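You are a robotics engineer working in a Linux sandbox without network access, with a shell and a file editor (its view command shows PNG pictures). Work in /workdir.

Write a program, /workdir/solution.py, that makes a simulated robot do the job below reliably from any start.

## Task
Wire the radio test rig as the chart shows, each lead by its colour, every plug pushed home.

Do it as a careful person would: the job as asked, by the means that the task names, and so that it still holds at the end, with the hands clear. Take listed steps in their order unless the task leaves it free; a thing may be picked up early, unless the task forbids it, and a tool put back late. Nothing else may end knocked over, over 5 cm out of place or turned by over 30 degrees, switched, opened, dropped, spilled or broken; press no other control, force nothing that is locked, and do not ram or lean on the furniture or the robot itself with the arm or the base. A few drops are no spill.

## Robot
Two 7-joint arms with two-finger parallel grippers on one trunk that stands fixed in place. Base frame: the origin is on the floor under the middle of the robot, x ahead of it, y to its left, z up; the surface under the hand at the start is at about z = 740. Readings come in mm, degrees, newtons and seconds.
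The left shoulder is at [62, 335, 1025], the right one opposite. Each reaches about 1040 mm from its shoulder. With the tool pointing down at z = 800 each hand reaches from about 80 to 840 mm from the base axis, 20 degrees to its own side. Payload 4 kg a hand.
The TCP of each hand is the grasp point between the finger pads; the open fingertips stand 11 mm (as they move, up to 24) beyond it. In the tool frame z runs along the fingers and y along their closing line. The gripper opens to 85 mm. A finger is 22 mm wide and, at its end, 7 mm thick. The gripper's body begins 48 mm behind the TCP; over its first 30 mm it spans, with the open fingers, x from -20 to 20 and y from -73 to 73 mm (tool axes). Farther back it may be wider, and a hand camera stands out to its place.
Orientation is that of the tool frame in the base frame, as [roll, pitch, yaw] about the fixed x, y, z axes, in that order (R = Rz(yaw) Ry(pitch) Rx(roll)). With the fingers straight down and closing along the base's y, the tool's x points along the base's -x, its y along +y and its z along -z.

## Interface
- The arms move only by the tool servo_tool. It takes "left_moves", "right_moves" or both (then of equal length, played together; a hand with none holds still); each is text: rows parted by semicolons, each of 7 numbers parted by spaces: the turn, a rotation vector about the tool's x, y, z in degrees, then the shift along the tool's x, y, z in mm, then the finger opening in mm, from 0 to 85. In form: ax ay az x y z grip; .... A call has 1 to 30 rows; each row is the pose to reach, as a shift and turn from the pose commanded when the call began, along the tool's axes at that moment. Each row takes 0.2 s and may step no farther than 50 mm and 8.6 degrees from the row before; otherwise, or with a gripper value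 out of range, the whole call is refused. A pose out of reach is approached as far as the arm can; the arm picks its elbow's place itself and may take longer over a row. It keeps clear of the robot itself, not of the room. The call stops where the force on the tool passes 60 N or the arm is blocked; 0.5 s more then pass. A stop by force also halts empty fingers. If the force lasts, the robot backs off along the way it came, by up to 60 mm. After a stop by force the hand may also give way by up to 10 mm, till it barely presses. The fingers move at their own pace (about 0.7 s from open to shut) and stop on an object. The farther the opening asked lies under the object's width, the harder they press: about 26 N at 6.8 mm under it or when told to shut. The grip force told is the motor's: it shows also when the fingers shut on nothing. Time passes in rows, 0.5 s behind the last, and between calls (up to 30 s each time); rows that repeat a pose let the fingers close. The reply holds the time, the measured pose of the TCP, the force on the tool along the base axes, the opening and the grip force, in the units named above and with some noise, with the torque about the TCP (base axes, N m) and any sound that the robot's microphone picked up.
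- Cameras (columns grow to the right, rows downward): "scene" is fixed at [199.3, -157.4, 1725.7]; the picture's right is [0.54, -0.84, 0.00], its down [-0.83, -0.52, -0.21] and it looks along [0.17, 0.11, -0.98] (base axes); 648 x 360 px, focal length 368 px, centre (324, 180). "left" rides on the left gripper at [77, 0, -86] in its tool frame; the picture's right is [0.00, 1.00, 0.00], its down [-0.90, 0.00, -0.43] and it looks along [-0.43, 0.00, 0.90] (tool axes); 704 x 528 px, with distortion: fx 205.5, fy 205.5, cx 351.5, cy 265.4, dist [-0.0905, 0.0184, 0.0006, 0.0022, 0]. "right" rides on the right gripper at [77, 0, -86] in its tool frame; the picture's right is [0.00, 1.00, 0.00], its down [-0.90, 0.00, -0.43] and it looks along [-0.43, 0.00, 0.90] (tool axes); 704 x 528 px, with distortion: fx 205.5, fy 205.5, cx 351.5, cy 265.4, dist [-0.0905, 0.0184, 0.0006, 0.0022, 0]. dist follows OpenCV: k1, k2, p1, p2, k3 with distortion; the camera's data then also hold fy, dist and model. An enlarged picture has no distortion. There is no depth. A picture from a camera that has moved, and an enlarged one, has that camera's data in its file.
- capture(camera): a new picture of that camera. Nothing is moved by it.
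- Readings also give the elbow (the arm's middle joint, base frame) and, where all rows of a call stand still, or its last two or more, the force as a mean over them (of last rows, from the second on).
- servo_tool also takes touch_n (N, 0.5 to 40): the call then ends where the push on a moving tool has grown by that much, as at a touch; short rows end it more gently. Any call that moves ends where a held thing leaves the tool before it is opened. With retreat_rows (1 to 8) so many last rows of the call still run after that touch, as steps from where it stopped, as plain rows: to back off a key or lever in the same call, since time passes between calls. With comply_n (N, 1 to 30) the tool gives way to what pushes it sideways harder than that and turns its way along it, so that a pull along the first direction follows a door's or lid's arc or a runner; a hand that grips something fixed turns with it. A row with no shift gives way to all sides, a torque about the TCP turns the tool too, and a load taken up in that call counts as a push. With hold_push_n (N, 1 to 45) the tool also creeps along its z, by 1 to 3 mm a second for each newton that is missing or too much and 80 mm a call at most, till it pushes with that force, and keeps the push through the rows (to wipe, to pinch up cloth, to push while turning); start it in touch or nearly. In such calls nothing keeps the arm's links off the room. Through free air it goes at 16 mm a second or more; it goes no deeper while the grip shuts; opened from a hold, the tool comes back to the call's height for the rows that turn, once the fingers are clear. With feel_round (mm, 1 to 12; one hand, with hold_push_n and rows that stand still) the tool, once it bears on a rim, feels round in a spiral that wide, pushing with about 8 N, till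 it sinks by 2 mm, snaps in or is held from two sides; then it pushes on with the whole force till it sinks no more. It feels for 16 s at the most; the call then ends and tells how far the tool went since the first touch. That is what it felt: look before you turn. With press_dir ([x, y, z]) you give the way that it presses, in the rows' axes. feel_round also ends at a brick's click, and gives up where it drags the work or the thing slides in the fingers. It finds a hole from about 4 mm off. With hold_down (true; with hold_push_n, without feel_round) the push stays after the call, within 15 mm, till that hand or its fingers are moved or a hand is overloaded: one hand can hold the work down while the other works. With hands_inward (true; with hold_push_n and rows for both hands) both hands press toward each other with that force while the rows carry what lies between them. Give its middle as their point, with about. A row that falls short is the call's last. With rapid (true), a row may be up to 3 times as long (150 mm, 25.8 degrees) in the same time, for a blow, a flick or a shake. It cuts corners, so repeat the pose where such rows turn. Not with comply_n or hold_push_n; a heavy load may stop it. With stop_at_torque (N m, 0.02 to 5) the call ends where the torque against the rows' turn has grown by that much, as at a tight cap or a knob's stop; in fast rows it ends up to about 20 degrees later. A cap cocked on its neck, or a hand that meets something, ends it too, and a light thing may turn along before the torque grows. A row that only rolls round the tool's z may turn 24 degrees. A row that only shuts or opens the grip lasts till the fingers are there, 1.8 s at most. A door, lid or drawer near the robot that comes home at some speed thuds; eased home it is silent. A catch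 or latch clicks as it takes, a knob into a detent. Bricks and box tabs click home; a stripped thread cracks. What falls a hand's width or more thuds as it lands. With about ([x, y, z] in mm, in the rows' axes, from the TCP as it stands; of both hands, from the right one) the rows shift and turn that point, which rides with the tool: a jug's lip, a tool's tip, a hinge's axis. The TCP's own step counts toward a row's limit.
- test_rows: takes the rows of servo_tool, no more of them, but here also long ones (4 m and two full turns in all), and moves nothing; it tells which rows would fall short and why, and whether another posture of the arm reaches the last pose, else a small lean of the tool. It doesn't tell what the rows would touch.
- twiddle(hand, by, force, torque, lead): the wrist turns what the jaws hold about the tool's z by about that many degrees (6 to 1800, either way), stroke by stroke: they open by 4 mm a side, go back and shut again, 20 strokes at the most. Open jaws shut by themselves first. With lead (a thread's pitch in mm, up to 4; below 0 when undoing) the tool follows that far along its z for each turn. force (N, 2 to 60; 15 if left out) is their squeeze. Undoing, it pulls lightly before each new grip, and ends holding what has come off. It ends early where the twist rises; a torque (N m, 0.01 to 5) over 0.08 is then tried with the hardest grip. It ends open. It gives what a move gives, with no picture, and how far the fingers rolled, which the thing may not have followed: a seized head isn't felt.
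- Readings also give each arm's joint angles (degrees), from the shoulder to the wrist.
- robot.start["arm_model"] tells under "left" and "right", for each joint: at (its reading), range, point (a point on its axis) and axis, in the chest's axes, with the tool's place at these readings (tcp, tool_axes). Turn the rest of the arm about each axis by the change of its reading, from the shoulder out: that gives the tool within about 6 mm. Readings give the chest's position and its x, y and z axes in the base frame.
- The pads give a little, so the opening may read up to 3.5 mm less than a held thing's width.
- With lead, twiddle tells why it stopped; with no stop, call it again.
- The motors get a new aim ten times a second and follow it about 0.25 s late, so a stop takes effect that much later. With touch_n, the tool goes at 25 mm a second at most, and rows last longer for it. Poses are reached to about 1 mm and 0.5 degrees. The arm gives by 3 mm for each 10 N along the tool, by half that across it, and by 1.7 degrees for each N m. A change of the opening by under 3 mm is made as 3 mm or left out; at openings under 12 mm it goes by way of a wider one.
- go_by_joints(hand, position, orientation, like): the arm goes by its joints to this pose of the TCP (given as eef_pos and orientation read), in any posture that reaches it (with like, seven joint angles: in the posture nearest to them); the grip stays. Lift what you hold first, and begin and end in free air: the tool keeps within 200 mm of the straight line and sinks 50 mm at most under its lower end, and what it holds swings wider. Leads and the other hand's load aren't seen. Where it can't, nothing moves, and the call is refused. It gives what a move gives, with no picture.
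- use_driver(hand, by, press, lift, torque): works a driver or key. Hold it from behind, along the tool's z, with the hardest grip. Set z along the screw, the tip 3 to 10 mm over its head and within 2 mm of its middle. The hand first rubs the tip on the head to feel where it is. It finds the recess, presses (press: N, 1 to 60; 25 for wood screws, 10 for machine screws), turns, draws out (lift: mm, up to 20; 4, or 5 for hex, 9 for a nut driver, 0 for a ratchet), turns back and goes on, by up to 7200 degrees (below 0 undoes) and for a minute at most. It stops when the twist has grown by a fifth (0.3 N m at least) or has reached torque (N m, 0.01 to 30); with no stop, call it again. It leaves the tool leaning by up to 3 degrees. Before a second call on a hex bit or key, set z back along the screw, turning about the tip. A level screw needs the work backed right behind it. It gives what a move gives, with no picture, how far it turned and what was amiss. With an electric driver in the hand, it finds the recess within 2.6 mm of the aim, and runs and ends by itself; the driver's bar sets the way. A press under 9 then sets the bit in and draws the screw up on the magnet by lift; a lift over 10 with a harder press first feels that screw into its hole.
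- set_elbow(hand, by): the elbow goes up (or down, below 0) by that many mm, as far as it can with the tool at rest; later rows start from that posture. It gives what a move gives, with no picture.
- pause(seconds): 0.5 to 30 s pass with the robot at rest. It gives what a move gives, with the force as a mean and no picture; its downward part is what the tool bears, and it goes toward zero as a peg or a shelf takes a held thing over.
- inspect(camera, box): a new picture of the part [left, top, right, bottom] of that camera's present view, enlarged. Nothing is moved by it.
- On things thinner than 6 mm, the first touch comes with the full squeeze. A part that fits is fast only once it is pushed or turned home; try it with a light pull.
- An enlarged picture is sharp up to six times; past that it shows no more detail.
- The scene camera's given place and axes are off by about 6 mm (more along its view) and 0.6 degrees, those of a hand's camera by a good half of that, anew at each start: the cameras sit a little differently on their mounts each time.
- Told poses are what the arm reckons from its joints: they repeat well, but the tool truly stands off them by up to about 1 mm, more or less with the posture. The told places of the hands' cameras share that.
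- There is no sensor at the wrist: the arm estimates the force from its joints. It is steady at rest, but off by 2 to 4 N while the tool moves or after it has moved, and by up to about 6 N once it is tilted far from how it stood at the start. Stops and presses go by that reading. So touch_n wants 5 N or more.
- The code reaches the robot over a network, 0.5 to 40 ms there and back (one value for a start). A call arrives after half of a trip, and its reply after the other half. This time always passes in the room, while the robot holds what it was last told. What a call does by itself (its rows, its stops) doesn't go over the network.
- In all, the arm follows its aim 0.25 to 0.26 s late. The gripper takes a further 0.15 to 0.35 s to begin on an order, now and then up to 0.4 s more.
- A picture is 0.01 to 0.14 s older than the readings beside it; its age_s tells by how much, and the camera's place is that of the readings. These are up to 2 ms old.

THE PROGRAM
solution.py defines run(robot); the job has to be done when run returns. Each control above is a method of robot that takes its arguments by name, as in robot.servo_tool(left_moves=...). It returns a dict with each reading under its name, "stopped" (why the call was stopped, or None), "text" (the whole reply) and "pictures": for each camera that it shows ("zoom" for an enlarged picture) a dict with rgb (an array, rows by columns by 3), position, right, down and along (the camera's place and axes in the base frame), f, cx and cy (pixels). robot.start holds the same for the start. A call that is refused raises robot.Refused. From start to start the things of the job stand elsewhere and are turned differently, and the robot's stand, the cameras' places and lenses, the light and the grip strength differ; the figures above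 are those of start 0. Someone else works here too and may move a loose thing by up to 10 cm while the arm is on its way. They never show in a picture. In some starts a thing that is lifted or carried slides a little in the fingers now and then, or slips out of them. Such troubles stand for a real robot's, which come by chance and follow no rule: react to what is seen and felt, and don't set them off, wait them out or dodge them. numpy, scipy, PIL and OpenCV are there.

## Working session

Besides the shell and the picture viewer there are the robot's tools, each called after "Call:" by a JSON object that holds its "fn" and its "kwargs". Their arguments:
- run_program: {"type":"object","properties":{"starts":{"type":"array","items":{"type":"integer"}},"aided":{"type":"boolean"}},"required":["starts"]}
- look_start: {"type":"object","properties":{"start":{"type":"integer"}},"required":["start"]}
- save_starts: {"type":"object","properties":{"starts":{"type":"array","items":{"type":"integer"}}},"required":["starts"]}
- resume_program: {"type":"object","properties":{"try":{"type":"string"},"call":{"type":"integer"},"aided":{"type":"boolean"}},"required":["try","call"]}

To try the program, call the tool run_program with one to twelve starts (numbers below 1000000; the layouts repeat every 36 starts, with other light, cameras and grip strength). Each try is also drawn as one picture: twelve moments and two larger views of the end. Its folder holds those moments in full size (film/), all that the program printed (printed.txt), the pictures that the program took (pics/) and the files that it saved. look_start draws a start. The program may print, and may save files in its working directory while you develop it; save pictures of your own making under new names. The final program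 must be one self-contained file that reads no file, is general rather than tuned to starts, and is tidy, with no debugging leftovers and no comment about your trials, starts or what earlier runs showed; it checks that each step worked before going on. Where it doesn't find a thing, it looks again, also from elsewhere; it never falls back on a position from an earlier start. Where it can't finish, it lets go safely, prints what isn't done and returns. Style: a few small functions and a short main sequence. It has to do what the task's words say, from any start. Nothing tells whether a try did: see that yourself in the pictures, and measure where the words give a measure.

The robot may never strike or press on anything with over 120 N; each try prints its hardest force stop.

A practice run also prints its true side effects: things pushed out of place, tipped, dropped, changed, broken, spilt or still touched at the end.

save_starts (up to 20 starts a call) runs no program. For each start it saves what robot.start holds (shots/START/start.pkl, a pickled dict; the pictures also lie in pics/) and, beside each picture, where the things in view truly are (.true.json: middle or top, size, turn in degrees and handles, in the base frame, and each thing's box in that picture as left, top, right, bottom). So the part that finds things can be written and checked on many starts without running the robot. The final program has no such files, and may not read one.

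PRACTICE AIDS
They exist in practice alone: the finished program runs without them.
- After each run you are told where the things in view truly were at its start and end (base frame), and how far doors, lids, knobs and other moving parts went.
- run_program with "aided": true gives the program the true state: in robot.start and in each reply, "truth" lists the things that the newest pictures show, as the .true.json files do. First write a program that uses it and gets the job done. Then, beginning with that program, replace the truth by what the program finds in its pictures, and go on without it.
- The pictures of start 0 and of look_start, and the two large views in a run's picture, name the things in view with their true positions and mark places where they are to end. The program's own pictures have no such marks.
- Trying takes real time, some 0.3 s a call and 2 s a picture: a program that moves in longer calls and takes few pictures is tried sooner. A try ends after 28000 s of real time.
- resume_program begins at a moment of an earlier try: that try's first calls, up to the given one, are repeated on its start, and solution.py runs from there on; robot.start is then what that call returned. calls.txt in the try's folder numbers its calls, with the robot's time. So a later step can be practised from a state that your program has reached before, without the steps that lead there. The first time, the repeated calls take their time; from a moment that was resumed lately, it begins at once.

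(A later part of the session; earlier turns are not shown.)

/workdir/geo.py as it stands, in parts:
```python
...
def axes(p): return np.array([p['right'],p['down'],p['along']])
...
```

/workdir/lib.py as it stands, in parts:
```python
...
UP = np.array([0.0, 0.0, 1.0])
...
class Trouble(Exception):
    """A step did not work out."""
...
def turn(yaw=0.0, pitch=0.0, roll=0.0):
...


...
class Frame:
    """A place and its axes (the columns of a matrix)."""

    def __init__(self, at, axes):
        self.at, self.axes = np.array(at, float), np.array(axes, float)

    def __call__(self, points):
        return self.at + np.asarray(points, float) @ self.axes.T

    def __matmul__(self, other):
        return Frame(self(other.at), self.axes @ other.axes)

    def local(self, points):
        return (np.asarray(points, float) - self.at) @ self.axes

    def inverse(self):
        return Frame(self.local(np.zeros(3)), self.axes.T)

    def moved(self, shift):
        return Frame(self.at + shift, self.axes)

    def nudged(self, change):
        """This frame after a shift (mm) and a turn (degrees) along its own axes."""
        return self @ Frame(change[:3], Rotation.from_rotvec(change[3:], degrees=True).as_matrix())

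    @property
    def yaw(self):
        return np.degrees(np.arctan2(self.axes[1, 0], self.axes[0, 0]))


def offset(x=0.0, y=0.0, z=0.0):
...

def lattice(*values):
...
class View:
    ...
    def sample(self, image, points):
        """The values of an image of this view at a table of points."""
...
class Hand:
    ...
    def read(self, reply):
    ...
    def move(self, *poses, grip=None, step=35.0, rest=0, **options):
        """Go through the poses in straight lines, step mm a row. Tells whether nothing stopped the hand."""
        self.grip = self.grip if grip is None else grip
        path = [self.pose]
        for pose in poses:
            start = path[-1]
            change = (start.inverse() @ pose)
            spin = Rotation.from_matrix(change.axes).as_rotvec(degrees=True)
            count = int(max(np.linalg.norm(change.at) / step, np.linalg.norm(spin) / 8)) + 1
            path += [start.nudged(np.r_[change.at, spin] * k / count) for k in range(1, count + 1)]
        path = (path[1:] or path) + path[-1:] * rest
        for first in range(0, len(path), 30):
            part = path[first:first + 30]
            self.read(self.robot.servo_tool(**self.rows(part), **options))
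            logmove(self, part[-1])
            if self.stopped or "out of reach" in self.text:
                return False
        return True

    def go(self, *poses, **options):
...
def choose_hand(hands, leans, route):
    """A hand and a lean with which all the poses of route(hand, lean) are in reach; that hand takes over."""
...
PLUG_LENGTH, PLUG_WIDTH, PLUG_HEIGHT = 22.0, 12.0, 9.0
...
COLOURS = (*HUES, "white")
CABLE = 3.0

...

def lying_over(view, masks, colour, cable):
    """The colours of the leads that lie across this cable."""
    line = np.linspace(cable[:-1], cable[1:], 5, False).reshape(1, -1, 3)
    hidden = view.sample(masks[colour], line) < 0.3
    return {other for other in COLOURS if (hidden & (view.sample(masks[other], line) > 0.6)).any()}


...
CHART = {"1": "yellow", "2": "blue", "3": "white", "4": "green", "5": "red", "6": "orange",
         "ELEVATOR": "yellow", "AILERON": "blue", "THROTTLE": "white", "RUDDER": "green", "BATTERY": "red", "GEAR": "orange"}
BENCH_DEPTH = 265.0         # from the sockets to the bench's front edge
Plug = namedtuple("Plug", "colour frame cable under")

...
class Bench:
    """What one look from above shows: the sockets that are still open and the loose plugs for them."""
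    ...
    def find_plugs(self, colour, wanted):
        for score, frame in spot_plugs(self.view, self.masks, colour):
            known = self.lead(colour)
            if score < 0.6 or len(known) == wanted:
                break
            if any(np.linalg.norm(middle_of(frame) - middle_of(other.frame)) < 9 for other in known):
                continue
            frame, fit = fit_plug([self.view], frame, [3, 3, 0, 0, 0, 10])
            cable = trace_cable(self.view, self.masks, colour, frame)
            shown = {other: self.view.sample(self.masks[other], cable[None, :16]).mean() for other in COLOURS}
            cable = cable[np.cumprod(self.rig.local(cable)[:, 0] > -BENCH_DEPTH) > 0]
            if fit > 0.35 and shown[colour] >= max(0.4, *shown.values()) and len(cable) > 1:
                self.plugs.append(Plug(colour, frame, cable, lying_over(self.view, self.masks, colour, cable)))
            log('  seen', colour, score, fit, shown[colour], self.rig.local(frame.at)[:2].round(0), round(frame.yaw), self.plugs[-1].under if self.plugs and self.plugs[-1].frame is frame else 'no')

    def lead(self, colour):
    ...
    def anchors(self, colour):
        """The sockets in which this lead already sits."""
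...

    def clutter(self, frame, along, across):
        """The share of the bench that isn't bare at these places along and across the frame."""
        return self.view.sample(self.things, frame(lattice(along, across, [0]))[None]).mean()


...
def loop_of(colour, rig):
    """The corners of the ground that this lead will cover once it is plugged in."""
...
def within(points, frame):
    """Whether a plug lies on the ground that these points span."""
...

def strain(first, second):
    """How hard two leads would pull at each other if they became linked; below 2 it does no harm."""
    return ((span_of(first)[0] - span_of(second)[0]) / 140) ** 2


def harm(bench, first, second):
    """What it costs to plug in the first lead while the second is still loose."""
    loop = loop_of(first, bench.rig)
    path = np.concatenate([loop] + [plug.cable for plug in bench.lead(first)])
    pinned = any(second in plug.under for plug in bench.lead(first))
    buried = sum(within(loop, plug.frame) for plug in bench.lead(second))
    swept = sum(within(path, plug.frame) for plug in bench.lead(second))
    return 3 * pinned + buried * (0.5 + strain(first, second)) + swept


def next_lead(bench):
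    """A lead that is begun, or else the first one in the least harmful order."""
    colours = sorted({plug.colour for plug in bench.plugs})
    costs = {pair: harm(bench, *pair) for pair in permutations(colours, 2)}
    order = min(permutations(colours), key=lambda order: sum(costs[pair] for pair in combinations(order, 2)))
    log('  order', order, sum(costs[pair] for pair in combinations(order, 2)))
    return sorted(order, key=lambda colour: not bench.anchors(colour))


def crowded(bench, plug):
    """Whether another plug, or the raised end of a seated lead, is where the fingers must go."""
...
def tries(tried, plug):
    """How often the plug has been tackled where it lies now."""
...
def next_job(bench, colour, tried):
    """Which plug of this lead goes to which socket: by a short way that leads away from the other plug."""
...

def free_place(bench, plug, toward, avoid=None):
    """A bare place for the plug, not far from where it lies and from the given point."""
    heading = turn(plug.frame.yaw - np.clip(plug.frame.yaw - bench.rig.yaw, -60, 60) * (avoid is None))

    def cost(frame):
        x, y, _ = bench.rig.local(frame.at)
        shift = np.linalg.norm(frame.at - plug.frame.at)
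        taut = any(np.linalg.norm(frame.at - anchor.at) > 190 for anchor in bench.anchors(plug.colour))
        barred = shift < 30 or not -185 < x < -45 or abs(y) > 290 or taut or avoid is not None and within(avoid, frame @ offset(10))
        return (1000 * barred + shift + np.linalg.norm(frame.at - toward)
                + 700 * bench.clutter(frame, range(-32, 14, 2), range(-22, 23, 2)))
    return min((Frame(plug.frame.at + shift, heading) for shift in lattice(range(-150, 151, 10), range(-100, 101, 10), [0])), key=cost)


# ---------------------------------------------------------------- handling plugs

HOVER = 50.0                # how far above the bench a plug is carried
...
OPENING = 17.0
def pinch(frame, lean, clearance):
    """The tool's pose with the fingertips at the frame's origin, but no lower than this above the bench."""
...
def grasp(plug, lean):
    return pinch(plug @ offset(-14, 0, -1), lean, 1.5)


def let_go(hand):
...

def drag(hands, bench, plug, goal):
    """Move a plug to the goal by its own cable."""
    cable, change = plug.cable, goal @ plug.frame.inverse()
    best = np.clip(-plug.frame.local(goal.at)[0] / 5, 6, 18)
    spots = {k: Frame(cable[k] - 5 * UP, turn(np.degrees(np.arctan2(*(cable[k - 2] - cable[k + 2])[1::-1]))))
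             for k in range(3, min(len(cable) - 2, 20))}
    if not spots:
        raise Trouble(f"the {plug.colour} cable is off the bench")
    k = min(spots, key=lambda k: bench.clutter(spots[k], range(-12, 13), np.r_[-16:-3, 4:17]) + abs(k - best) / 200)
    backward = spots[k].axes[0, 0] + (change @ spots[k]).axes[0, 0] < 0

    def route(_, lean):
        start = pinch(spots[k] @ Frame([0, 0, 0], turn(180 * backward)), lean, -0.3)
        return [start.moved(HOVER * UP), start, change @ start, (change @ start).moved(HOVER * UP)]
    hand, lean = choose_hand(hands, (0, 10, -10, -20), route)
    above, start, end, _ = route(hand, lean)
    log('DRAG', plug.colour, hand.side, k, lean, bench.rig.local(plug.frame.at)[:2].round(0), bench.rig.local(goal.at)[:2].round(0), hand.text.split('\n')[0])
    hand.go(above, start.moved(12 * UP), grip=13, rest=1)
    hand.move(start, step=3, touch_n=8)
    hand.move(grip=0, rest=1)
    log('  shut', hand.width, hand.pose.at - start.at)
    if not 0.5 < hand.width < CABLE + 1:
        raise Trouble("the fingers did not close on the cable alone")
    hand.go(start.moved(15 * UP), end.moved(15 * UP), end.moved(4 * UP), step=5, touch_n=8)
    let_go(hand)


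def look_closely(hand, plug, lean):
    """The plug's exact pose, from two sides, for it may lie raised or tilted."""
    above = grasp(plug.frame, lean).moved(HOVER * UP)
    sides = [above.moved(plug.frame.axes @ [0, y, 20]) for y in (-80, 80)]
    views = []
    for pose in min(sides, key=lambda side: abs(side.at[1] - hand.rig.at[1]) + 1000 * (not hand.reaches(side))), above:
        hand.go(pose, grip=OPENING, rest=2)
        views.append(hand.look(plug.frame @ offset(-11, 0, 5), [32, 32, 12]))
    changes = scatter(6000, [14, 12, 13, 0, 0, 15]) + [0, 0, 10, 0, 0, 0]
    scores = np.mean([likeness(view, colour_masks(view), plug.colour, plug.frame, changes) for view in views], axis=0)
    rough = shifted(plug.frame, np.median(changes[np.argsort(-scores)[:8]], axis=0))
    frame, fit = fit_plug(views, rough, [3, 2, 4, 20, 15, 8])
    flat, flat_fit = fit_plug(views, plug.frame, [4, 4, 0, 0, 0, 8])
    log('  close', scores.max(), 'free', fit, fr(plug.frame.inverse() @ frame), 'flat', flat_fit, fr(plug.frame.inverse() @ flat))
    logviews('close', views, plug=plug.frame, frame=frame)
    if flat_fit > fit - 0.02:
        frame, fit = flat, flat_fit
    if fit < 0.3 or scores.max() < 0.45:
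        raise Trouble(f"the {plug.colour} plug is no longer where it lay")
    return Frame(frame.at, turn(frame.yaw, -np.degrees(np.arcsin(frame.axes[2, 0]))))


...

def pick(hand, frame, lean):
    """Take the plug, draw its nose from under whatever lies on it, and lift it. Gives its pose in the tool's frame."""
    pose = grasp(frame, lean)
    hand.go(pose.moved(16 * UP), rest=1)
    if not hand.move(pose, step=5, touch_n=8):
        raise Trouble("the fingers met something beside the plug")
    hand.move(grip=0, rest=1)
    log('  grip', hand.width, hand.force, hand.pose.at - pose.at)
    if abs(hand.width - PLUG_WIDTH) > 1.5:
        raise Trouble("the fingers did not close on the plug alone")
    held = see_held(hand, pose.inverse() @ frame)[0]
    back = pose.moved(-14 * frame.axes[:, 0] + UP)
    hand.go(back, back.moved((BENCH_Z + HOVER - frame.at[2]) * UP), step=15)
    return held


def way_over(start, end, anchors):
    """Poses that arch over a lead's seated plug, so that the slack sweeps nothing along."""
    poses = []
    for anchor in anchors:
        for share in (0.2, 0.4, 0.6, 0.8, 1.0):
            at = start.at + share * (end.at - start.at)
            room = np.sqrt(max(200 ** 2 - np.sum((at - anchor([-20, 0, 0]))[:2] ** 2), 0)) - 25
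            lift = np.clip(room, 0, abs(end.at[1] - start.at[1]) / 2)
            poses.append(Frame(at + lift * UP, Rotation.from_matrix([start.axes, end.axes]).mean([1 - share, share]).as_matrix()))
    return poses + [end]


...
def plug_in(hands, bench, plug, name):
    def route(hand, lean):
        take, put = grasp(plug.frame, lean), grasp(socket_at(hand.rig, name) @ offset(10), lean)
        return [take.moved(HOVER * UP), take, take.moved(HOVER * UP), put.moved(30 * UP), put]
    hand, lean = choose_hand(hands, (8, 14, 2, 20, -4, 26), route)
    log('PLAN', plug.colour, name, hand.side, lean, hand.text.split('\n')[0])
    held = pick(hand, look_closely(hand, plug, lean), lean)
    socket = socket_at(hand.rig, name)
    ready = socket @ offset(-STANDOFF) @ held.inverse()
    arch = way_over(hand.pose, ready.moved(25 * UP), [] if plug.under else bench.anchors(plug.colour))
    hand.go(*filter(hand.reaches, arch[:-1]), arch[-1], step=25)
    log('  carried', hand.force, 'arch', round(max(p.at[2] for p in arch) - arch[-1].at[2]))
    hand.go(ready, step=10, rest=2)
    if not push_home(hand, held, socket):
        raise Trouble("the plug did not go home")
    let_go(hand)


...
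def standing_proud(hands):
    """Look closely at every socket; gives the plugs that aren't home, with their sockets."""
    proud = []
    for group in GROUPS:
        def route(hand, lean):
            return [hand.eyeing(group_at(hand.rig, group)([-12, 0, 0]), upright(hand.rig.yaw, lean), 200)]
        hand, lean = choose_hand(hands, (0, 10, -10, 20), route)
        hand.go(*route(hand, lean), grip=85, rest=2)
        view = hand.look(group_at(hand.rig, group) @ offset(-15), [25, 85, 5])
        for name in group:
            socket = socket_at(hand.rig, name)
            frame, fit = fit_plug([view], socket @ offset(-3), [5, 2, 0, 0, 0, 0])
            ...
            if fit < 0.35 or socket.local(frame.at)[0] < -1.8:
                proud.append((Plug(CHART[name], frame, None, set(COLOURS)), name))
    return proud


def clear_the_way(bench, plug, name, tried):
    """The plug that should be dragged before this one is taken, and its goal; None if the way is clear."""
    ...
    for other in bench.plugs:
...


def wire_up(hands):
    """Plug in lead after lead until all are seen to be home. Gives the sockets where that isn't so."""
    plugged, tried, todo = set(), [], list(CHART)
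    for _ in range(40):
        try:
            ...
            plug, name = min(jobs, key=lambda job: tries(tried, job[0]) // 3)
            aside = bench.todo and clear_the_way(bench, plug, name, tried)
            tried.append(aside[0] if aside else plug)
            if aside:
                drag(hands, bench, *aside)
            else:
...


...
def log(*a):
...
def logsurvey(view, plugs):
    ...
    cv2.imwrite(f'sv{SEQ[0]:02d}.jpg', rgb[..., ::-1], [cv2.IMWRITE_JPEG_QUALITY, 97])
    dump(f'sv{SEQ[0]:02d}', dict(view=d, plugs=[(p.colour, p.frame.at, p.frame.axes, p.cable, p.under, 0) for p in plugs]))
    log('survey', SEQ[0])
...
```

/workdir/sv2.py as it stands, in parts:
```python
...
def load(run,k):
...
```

View /workdir/shots/28/pics/000_scene.png

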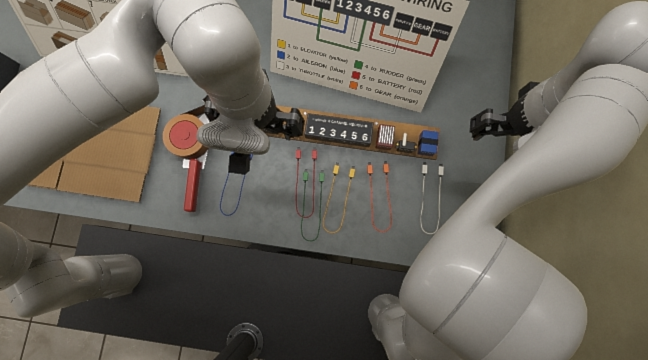

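```bash
cd /workdir && rm -rf src_v3 && cp -r src src_v3 && grep -h "  grip" runs/018_start*/log.txt | awk '{print $2}' | sort -n | uniq -c | tr '\n' ';' && python3 - <<'EOF'
p='src/a_core.py'; s=open(p).read()
s=s.replace('''    @property
    def yaw(self):''','''    def toward(self, other, share):
        """The frame that lies this share of the way to the other."""
        change = self.inverse() @ other
        return self.nudged(share * np.r_[change.at, Rotation.from_matrix(change.axes).as_rotvec(degrees=True)])

    @property
    def yaw(self):''')
s=s.replace('''            change = (start.inverse() @ pose)
            spin = Rotation.from_matrix(change.axes).as_rotvec(degrees=True)
            count = int(max(np.linalg.norm(change.at) / step, np.linalg.norm(spin) / 8)) + 1
            path += [start.nudged(np.r_[change.at, spin] * k / count) for k in range(1, count + 1)]
''','''            spin = np.degrees(Rotation.from_matrix(start.axes.T @ pose.axes).magnitude())
            count = int(max(np.linalg.norm(pose.at - start.at) / step, spin / 8)) + 1
            path += [start.toward(pose, k / count) for k in range(1, count + 1)]
''')
open(p,'w').write(s)

p='src/c_plugs.py'; s=open(p).read()
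old=s[s.index("def lying_over("):]
new='''def lying_over(view, masks, colour, plug, cable):
    """The leads that lie across this plug or its cable, each with the points where it does."""
    points = np.r_[plug(lattice(range(-30, 0), [-3, 0, 3], [3])), np.linspace(cable[:-1], cable[1:], 5, False).reshape(-1, 3)]
    hidden = view.sample(masks[colour], points[None])[0] < 0.3
    covers = {other: points[hidden & (view.sample(masks[other], points[None])[0] > 0.6)] for other in COLOURS}
    return {other: points for other, points in covers.items() if len(points)}
'''
s=s.replace(old,new).replace("CABLE = 3.0","CABLE, CABLE_LENGTH = 3.0, 330.0")
open(p,'w').write(s)

p='src/d_work.py'; s=open(p).read()
s=s.replace("lying_over(self.view, self.masks, colour, cable)","lying_over(self.view, self.masks, colour, frame, cable)")
s=s.replace("self.plugs[-1].under if","set(self.plugs[-1].under) if")
s=s.replace("BENCH_DEPTH = 265.0         # from the sockets to the bench's front edge\n","BENCH_DEPTH = 270.0         # from the sockets to the bench's front edge\nLOOP_DEPTH = 175.0          # how far from the sockets a plugged lead reaches\n")
s=s.replace('''    def clutter(self, frame''','''    def buried(self, plug):
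        """How far from the sockets the last cable lies on this plug's lead, as far as plugged leads reach; else 0."""
        depths = [-x for points in plug.under.values() for x in self.rig.local(points)[:, 0]]
        return max([depth for depth in depths if depth < LOOP_DEPTH], default=0)

    def clutter(self, frame''')
old=s[s.index("def strain("):s.index("def next_lead(")]
new='''def harm(bench, first, second):
    """What it costs to plug in the first lead while the second is still loose."""
    loop = loop_of(first, bench.rig)
    path = np.concatenate([loop] + [plug.cable for plug in bench.lead(first)])
    pinned = any(second in plug.under for plug in bench.lead(first))
    buried = sum(within(loop, plug.frame) for plug in bench.lead(second))
    swept = sum(within(path, plug.frame) for plug in bench.lead(second))
    return 20 * pinned + 2 * buried + swept


'''
s=s.replace(old,new)
old=s[s.index("def free_place("):s.index("# ---------------------------------------------------------------- handling plugs")]
new='''def free_place(bench, plug):
    """A bare place for the plug that lies behind whatever buries it, best straight back along its cable."""
    heading = turn(plug.frame.yaw - np.clip(plug.frame.yaw - bench.rig.yaw, -60, 60))
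    nearest = max(45, bench.buried(plug) + 20)

    def cost(frame):
        x, y, _ = bench.rig.local(frame.at)
        shift = np.linalg.norm(frame.at - plug.frame.at)
        aside = np.linalg.norm(plug.cable - frame([-30, 0, 0]), axis=1).min()
        taut = any(np.linalg.norm(frame.at - anchor.at) > 220 for anchor in bench.anchors(plug.colour))
        barred = shift < 30 or not nearest < -x < BENCH_DEPTH - 55 or abs(y) > 300
        return 2000 * barred + 1000 * taut + shift + 2 * aside + 700 * bench.clutter(frame, range(-32, 14, 2), np.r_[-22:-4, 5:23])
    return min((Frame(plug.frame.at + shift, heading) for shift in lattice(range(-200, 81, 10), range(-80, 81, 10), [0])), key=cost)


'''
s=s.replace(old,new)
s=s.replace("    return pinch(plug @ offset(-14, 0, -1), lean, 1.5)","    return pinch(plug @ offset(-14 + 0.45 * min(lean, 0), 0, -1), lean, 1.5)")
old=s[s.index("def drag("):s.index("def look_closely(")]
new='''def stroke(bench, plug, goal):
    """Where to take the plug's cable, behind whatever buries it, and where to pull it for the plug to near the goal."""
    cable, change = plug.cable, goal @ plug.frame.inverse()
    best = np.clip(-plug.frame.local(goal.at)[0] / 5, 6, 20)
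    strokes = []
    for k in range(3, min(len(cable) - 2, 30)):
        start = Frame(cable[k] - 5 * UP, turn(np.degrees(np.arctan2(*(cable[k - 2] - cable[k + 2])[1::-1]))))
        start = start @ Frame([0, 0, 0], turn(180 * (start.axes[0, 0] + (change @ start).axes[0, 0] < 0)))
        cost = (bench.clutter(start, range(-12, 13), np.r_[-16:-3, 4:17]) + abs(k - best) / 200
                + (-bench.rig.local(start.at)[0] < bench.buried(plug) + 10))
        for share in (1, 0.8, 0.6, 0.4, 0.2):
            end = start.toward(change @ start, share)
            slack = [CABLE_LENGTH - 5 * k - np.linalg.norm(end.at - anchor([-30, 0, 0])) for anchor in bench.anchors(plug.colour)]
            if bench.rig.local(end.at)[0] > -BENCH_DEPTH - 15 and min(slack, default=50) > 40:
                strokes.append((cost + (1 - share) / 10, start, end))
                break
    if not strokes:
        raise Trouble(f"the {plug.colour} cable can't be pulled")
    return min(strokes, key=lambda entry: entry[0])[1:]


def drag(hands, bench, plug):
    """Pull a plug by its own cable toward a place where it lies free."""
    goal = free_place(bench, plug)
    spots = stroke(bench, plug, goal)

    def route(_, lean):
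        start, end = pinch(spots[0], lean, -0.3), pinch(spots[1], lean - 15 * np.sign(spots[1].axes[0, 0]), 5)
        return [start.moved(HOVER * UP), start, end, end.moved(HOVER * UP)]
    hand, lean = choose_hand(hands, (0, -10, 10, -20), route)
    above, start, end, _ = route(hand, lean)
    log('DRAG', plug.colour, hand.side, round(bench.buried(plug)), lean, bench.rig.local(plug.frame.at)[:2].round(0), bench.rig.local(goal.at)[:2].round(0), bench.rig.local([f.at for f in spots])[:, 0].round(0), hand.text.split('\\n')[0])
    hand.go(above, start.moved(12 * UP), grip=13, rest=1)
    hand.move(start, step=3, touch_n=8)
    hand.move(grip=0, rest=1)
    log('  shut', hand.width, hand.pose.at - start.at)
    if hand.width > CABLE + 1:
        raise Trouble("the fingers did not close on the cable alone")
    hand.go(hand.pose.moved(6 * UP), end, step=5, touch_n=8)
    let_go(hand)


'''
s=s.replace(old,new)
s=s.replace('''def pick(hand, frame, lean):''','''def tip_over(hand, plug, way):
    """Roll the held plug, which stands on its narrow side, and let it topple."""
    lifted = plug.moved(14 * UP)
    hand.go(hand.pose.moved(14 * UP), lifted @ Frame([0, 0, 0], turn(roll=50 * way)) @ plug.inverse() @ hand.pose, touch_n=10)
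    hand.move(grip=OPENING, rest=1)


def pick(hand, frame, lean):''')
s=s.replace('''    if abs(hand.width - PLUG_WIDTH) > 1.5:
        raise Trouble("the fingers did not close on the plug alone")''','''    if abs(hand.width - PLUG_HEIGHT) < 1:
        tip_over(hand, frame, np.random.choice([-1, 1]))
        raise Trouble("the plug lay on its side")
    if abs(hand.width - PLUG_WIDTH) > 1.5:
        raise Trouble("the fingers did not close on the plug alone")''')
s=s.replace('''            at = start.at + share * (end.at - start.at)
            room = np.sqrt(max(200 ** 2 - np.sum((at - anchor([-20, 0, 0]))[:2] ** 2), 0)) - 25
            lift = np.clip(room, 0, abs(end.at[1] - start.at[1]) / 2)
            poses.append(Frame(at + lift * UP, Rotation.from_matrix([start.axes, end.axes]).mean([1 - share, share]).as_matrix()))
''','''            pose = start.toward(end, share)
            room = np.sqrt(max(200 ** 2 - np.sum((pose.at - anchor([-20, 0, 0]))[:2] ** 2), 0)) - 25
            poses.append(pose.moved(np.clip(room, 0, abs(end.at[1] - start.at[1]) * 0.7) * UP))
''').replace("Poses that arch over a lead's seated plug","Poses that arch over the lead's other plug")
s=s.replace("(8, 14, 2, 20, -4, 26), route)","(8, 14, 2, 20, -4, 26, -10), route)")
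s=s.replace('''    arch = way_over(hand.pose, ready.moved(25 * UP), [] if plug.under else bench.anchors(plug.colour))
''','''    mates = bench.anchors(plug.colour) + [mate.frame for mate in bench.lead(plug.colour) if mate is not plug]
    arch = way_over(hand.pose, ready.moved(25 * UP), [] if bench.buried(plug) else mates[:1])
''')
s=s.replace("Plug(CHART[name], frame, None, set(COLOURS))","Plug(CHART[name], frame, None, {})")
old=s[s.index("def clear_the_way("):s.index("def wire_up(")]
new='''def to_be_freed(bench, plug, tried):
    """The plug of this lead that has to be pulled free before this one is taken, if any."""
    for other in sorted(bench.lead(plug.colour), key=lambda other: -other.frame.at[0]):
        if bench.buried(other) and tries(tried, other) < 2:
            return other
    if tries(tried, plug) % 3 != 2 if crowded(bench, plug) else tries(tried, plug) % 2:
        return plug


'''
s=s.replace(old,new)
s=s.replace('''            aside = bench.todo and clear_the_way(bench, plug, name, tried)
            tried.append(aside[0] if aside else plug)
            if aside:
                drag(hands, bench, *aside)''','''            stuck = bench.todo and to_be_freed(bench, plug, tried)
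            tried.append(stuck or plug)
            if stuck:
                drag(hands, bench, stuck)''')
s=s.replace("for _ in range(40):","for _ in range(ROUNDS):")
open(p,'w').write(s)
s=open('src/dev.py').read()
s=s.replace("p.cable, p.under, 0)","p.cable, set(p.under), 0)")
if 'ROUNDS' not in s: s+="\nROUNDS = 30\n"
open('src/dev.py','w').write(s)
EOF
sh build.sh; cat > t_plan.py <<'EOF'
import glob,pickle,re,sys,numpy as np,lib,time
from lib import *
from sv2 import load
lib.log=lambda *a:None; lib.logsurvey=lambda *a:None
def rig_of(run):
    m=re.findall(r'calibrated \w+ \[.*?\] \[(.*?)\] (\S+)',open(f'runs/{run}/log.txt').read())[-1]
    return Frame(np.array(m[0].split(),float),turn(float(m[1])))
def bench_of(run,k):
    v,_=load(run,k); return Bench(v,rig_of(run),set(CHART))
if __name__=='__main__':
  for run,k in [('018_start3016',1),('018_start4010',1),('018_start4010',9),('018_start7006',1),('018_start7006',14),('018_start8015',1),('018_start8015',18),('018_start12028',1),('018_start12028',4),('017_start35',25),('017_start35',14),('017_start21',7)]:
    t=time.time(); b=bench_of(run,k); order=next_lead(b)
    print(run,k,order,[(p.colour[0],''.join(u[0] for u in p.under),round(b.buried(p))) for p in b.plugs if p.under])
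    plug,name=next_job(b,order[0],[]); st=to_be_freed(b,plug,[])
    if st:
        g=free_place(b,st); s,e=stroke(b,st,g)
        print('   drag',st.colour,*[b.rig.local(f.at)[:2].round() for f in (st.frame,g,s,e)],round(s.yaw),round(e.yaw),round(time.time()-t,1))
EOF
python3 t_plan.py
```

```text
      1 0.7;      1 2.0;      1 2.3;      1 2.4;      2 8.8;      1 9.0;      4 9.2;      1 9.6;      1 10.0;     13 11.8;     42 11.9;     76 12.0;     16 12.1;     19 12.2;      2 12.4;      1 12.8;018_start3016 1 ['green', 'orange', 'yellow', 'white', 'red', 'blue'] [('r', 'g', 0), ('r', 'g', 0)]
018_start4010 1 ['green', 'yellow', 'orange', 'white', 'red', 'blue'] [('y', 'g', 143)]
018_start4010 9 ['red', 'blue'] [('r', 'y', 148), ('r', 'g', 150)]
   drag red [-118.  136.] [-208.  146.] [-212.  144.] [-284.  146.] -8 -4 1.0
018_start7006 1 ['green', 'orange', 'red', 'blue', 'yellow', 'white'] [('y', 'o', 155), ('y', 'o', 0), ('w', 'o', 0), ('r', 'g', 87), ('o', 'w', 0)]
018_start7006 14 ['green', 'white'] [('w', 'o', 122)]
018_start8015 1 ['green', 'orange', 'white', 'red', 'blue', 'yellow'] [('y', 'g', 0), ('b', 'r', 125)]
018_start8015 18 ['yellow'] [('y', 'g', 155), ('y', 'gw', 136)]
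   drag yellow [-109.    3.] [-159.   -7.] [-187.  -11.] [-238.   -7.] 10 0 0.5
018_start12028 1 ['green', 'blue', 'orange', 'yellow', 'white', 'red'] [('y', 'o', 0), ('r', 'b', 0), ('r', 'b', 0)]
018_start12028 4 ['blue', 'orange', 'yellow', 'white', 'red'] [('y', 'o', 0), ('r', 'b', 0), ('r', 'gb', 95)]
017_start35 25 ['white'] [('w', 'r', 52)]
   drag white [ -24. -222.] [ -74. -222.] [-102. -228.] [-152. -221.] 7 2 0.5
017_start35 14 ['green', 'yellow', 'white'] [('y', 'g', 0), ('g', 'b', 78)]
   drag green [-63.  70.] [-103.   30.] [-134.   26.] [-186.   24.] 43 15 1.2
017_start21 7 ['orange', 'yellow', 'white', 'red'] [('y', 'o', 161)]
```

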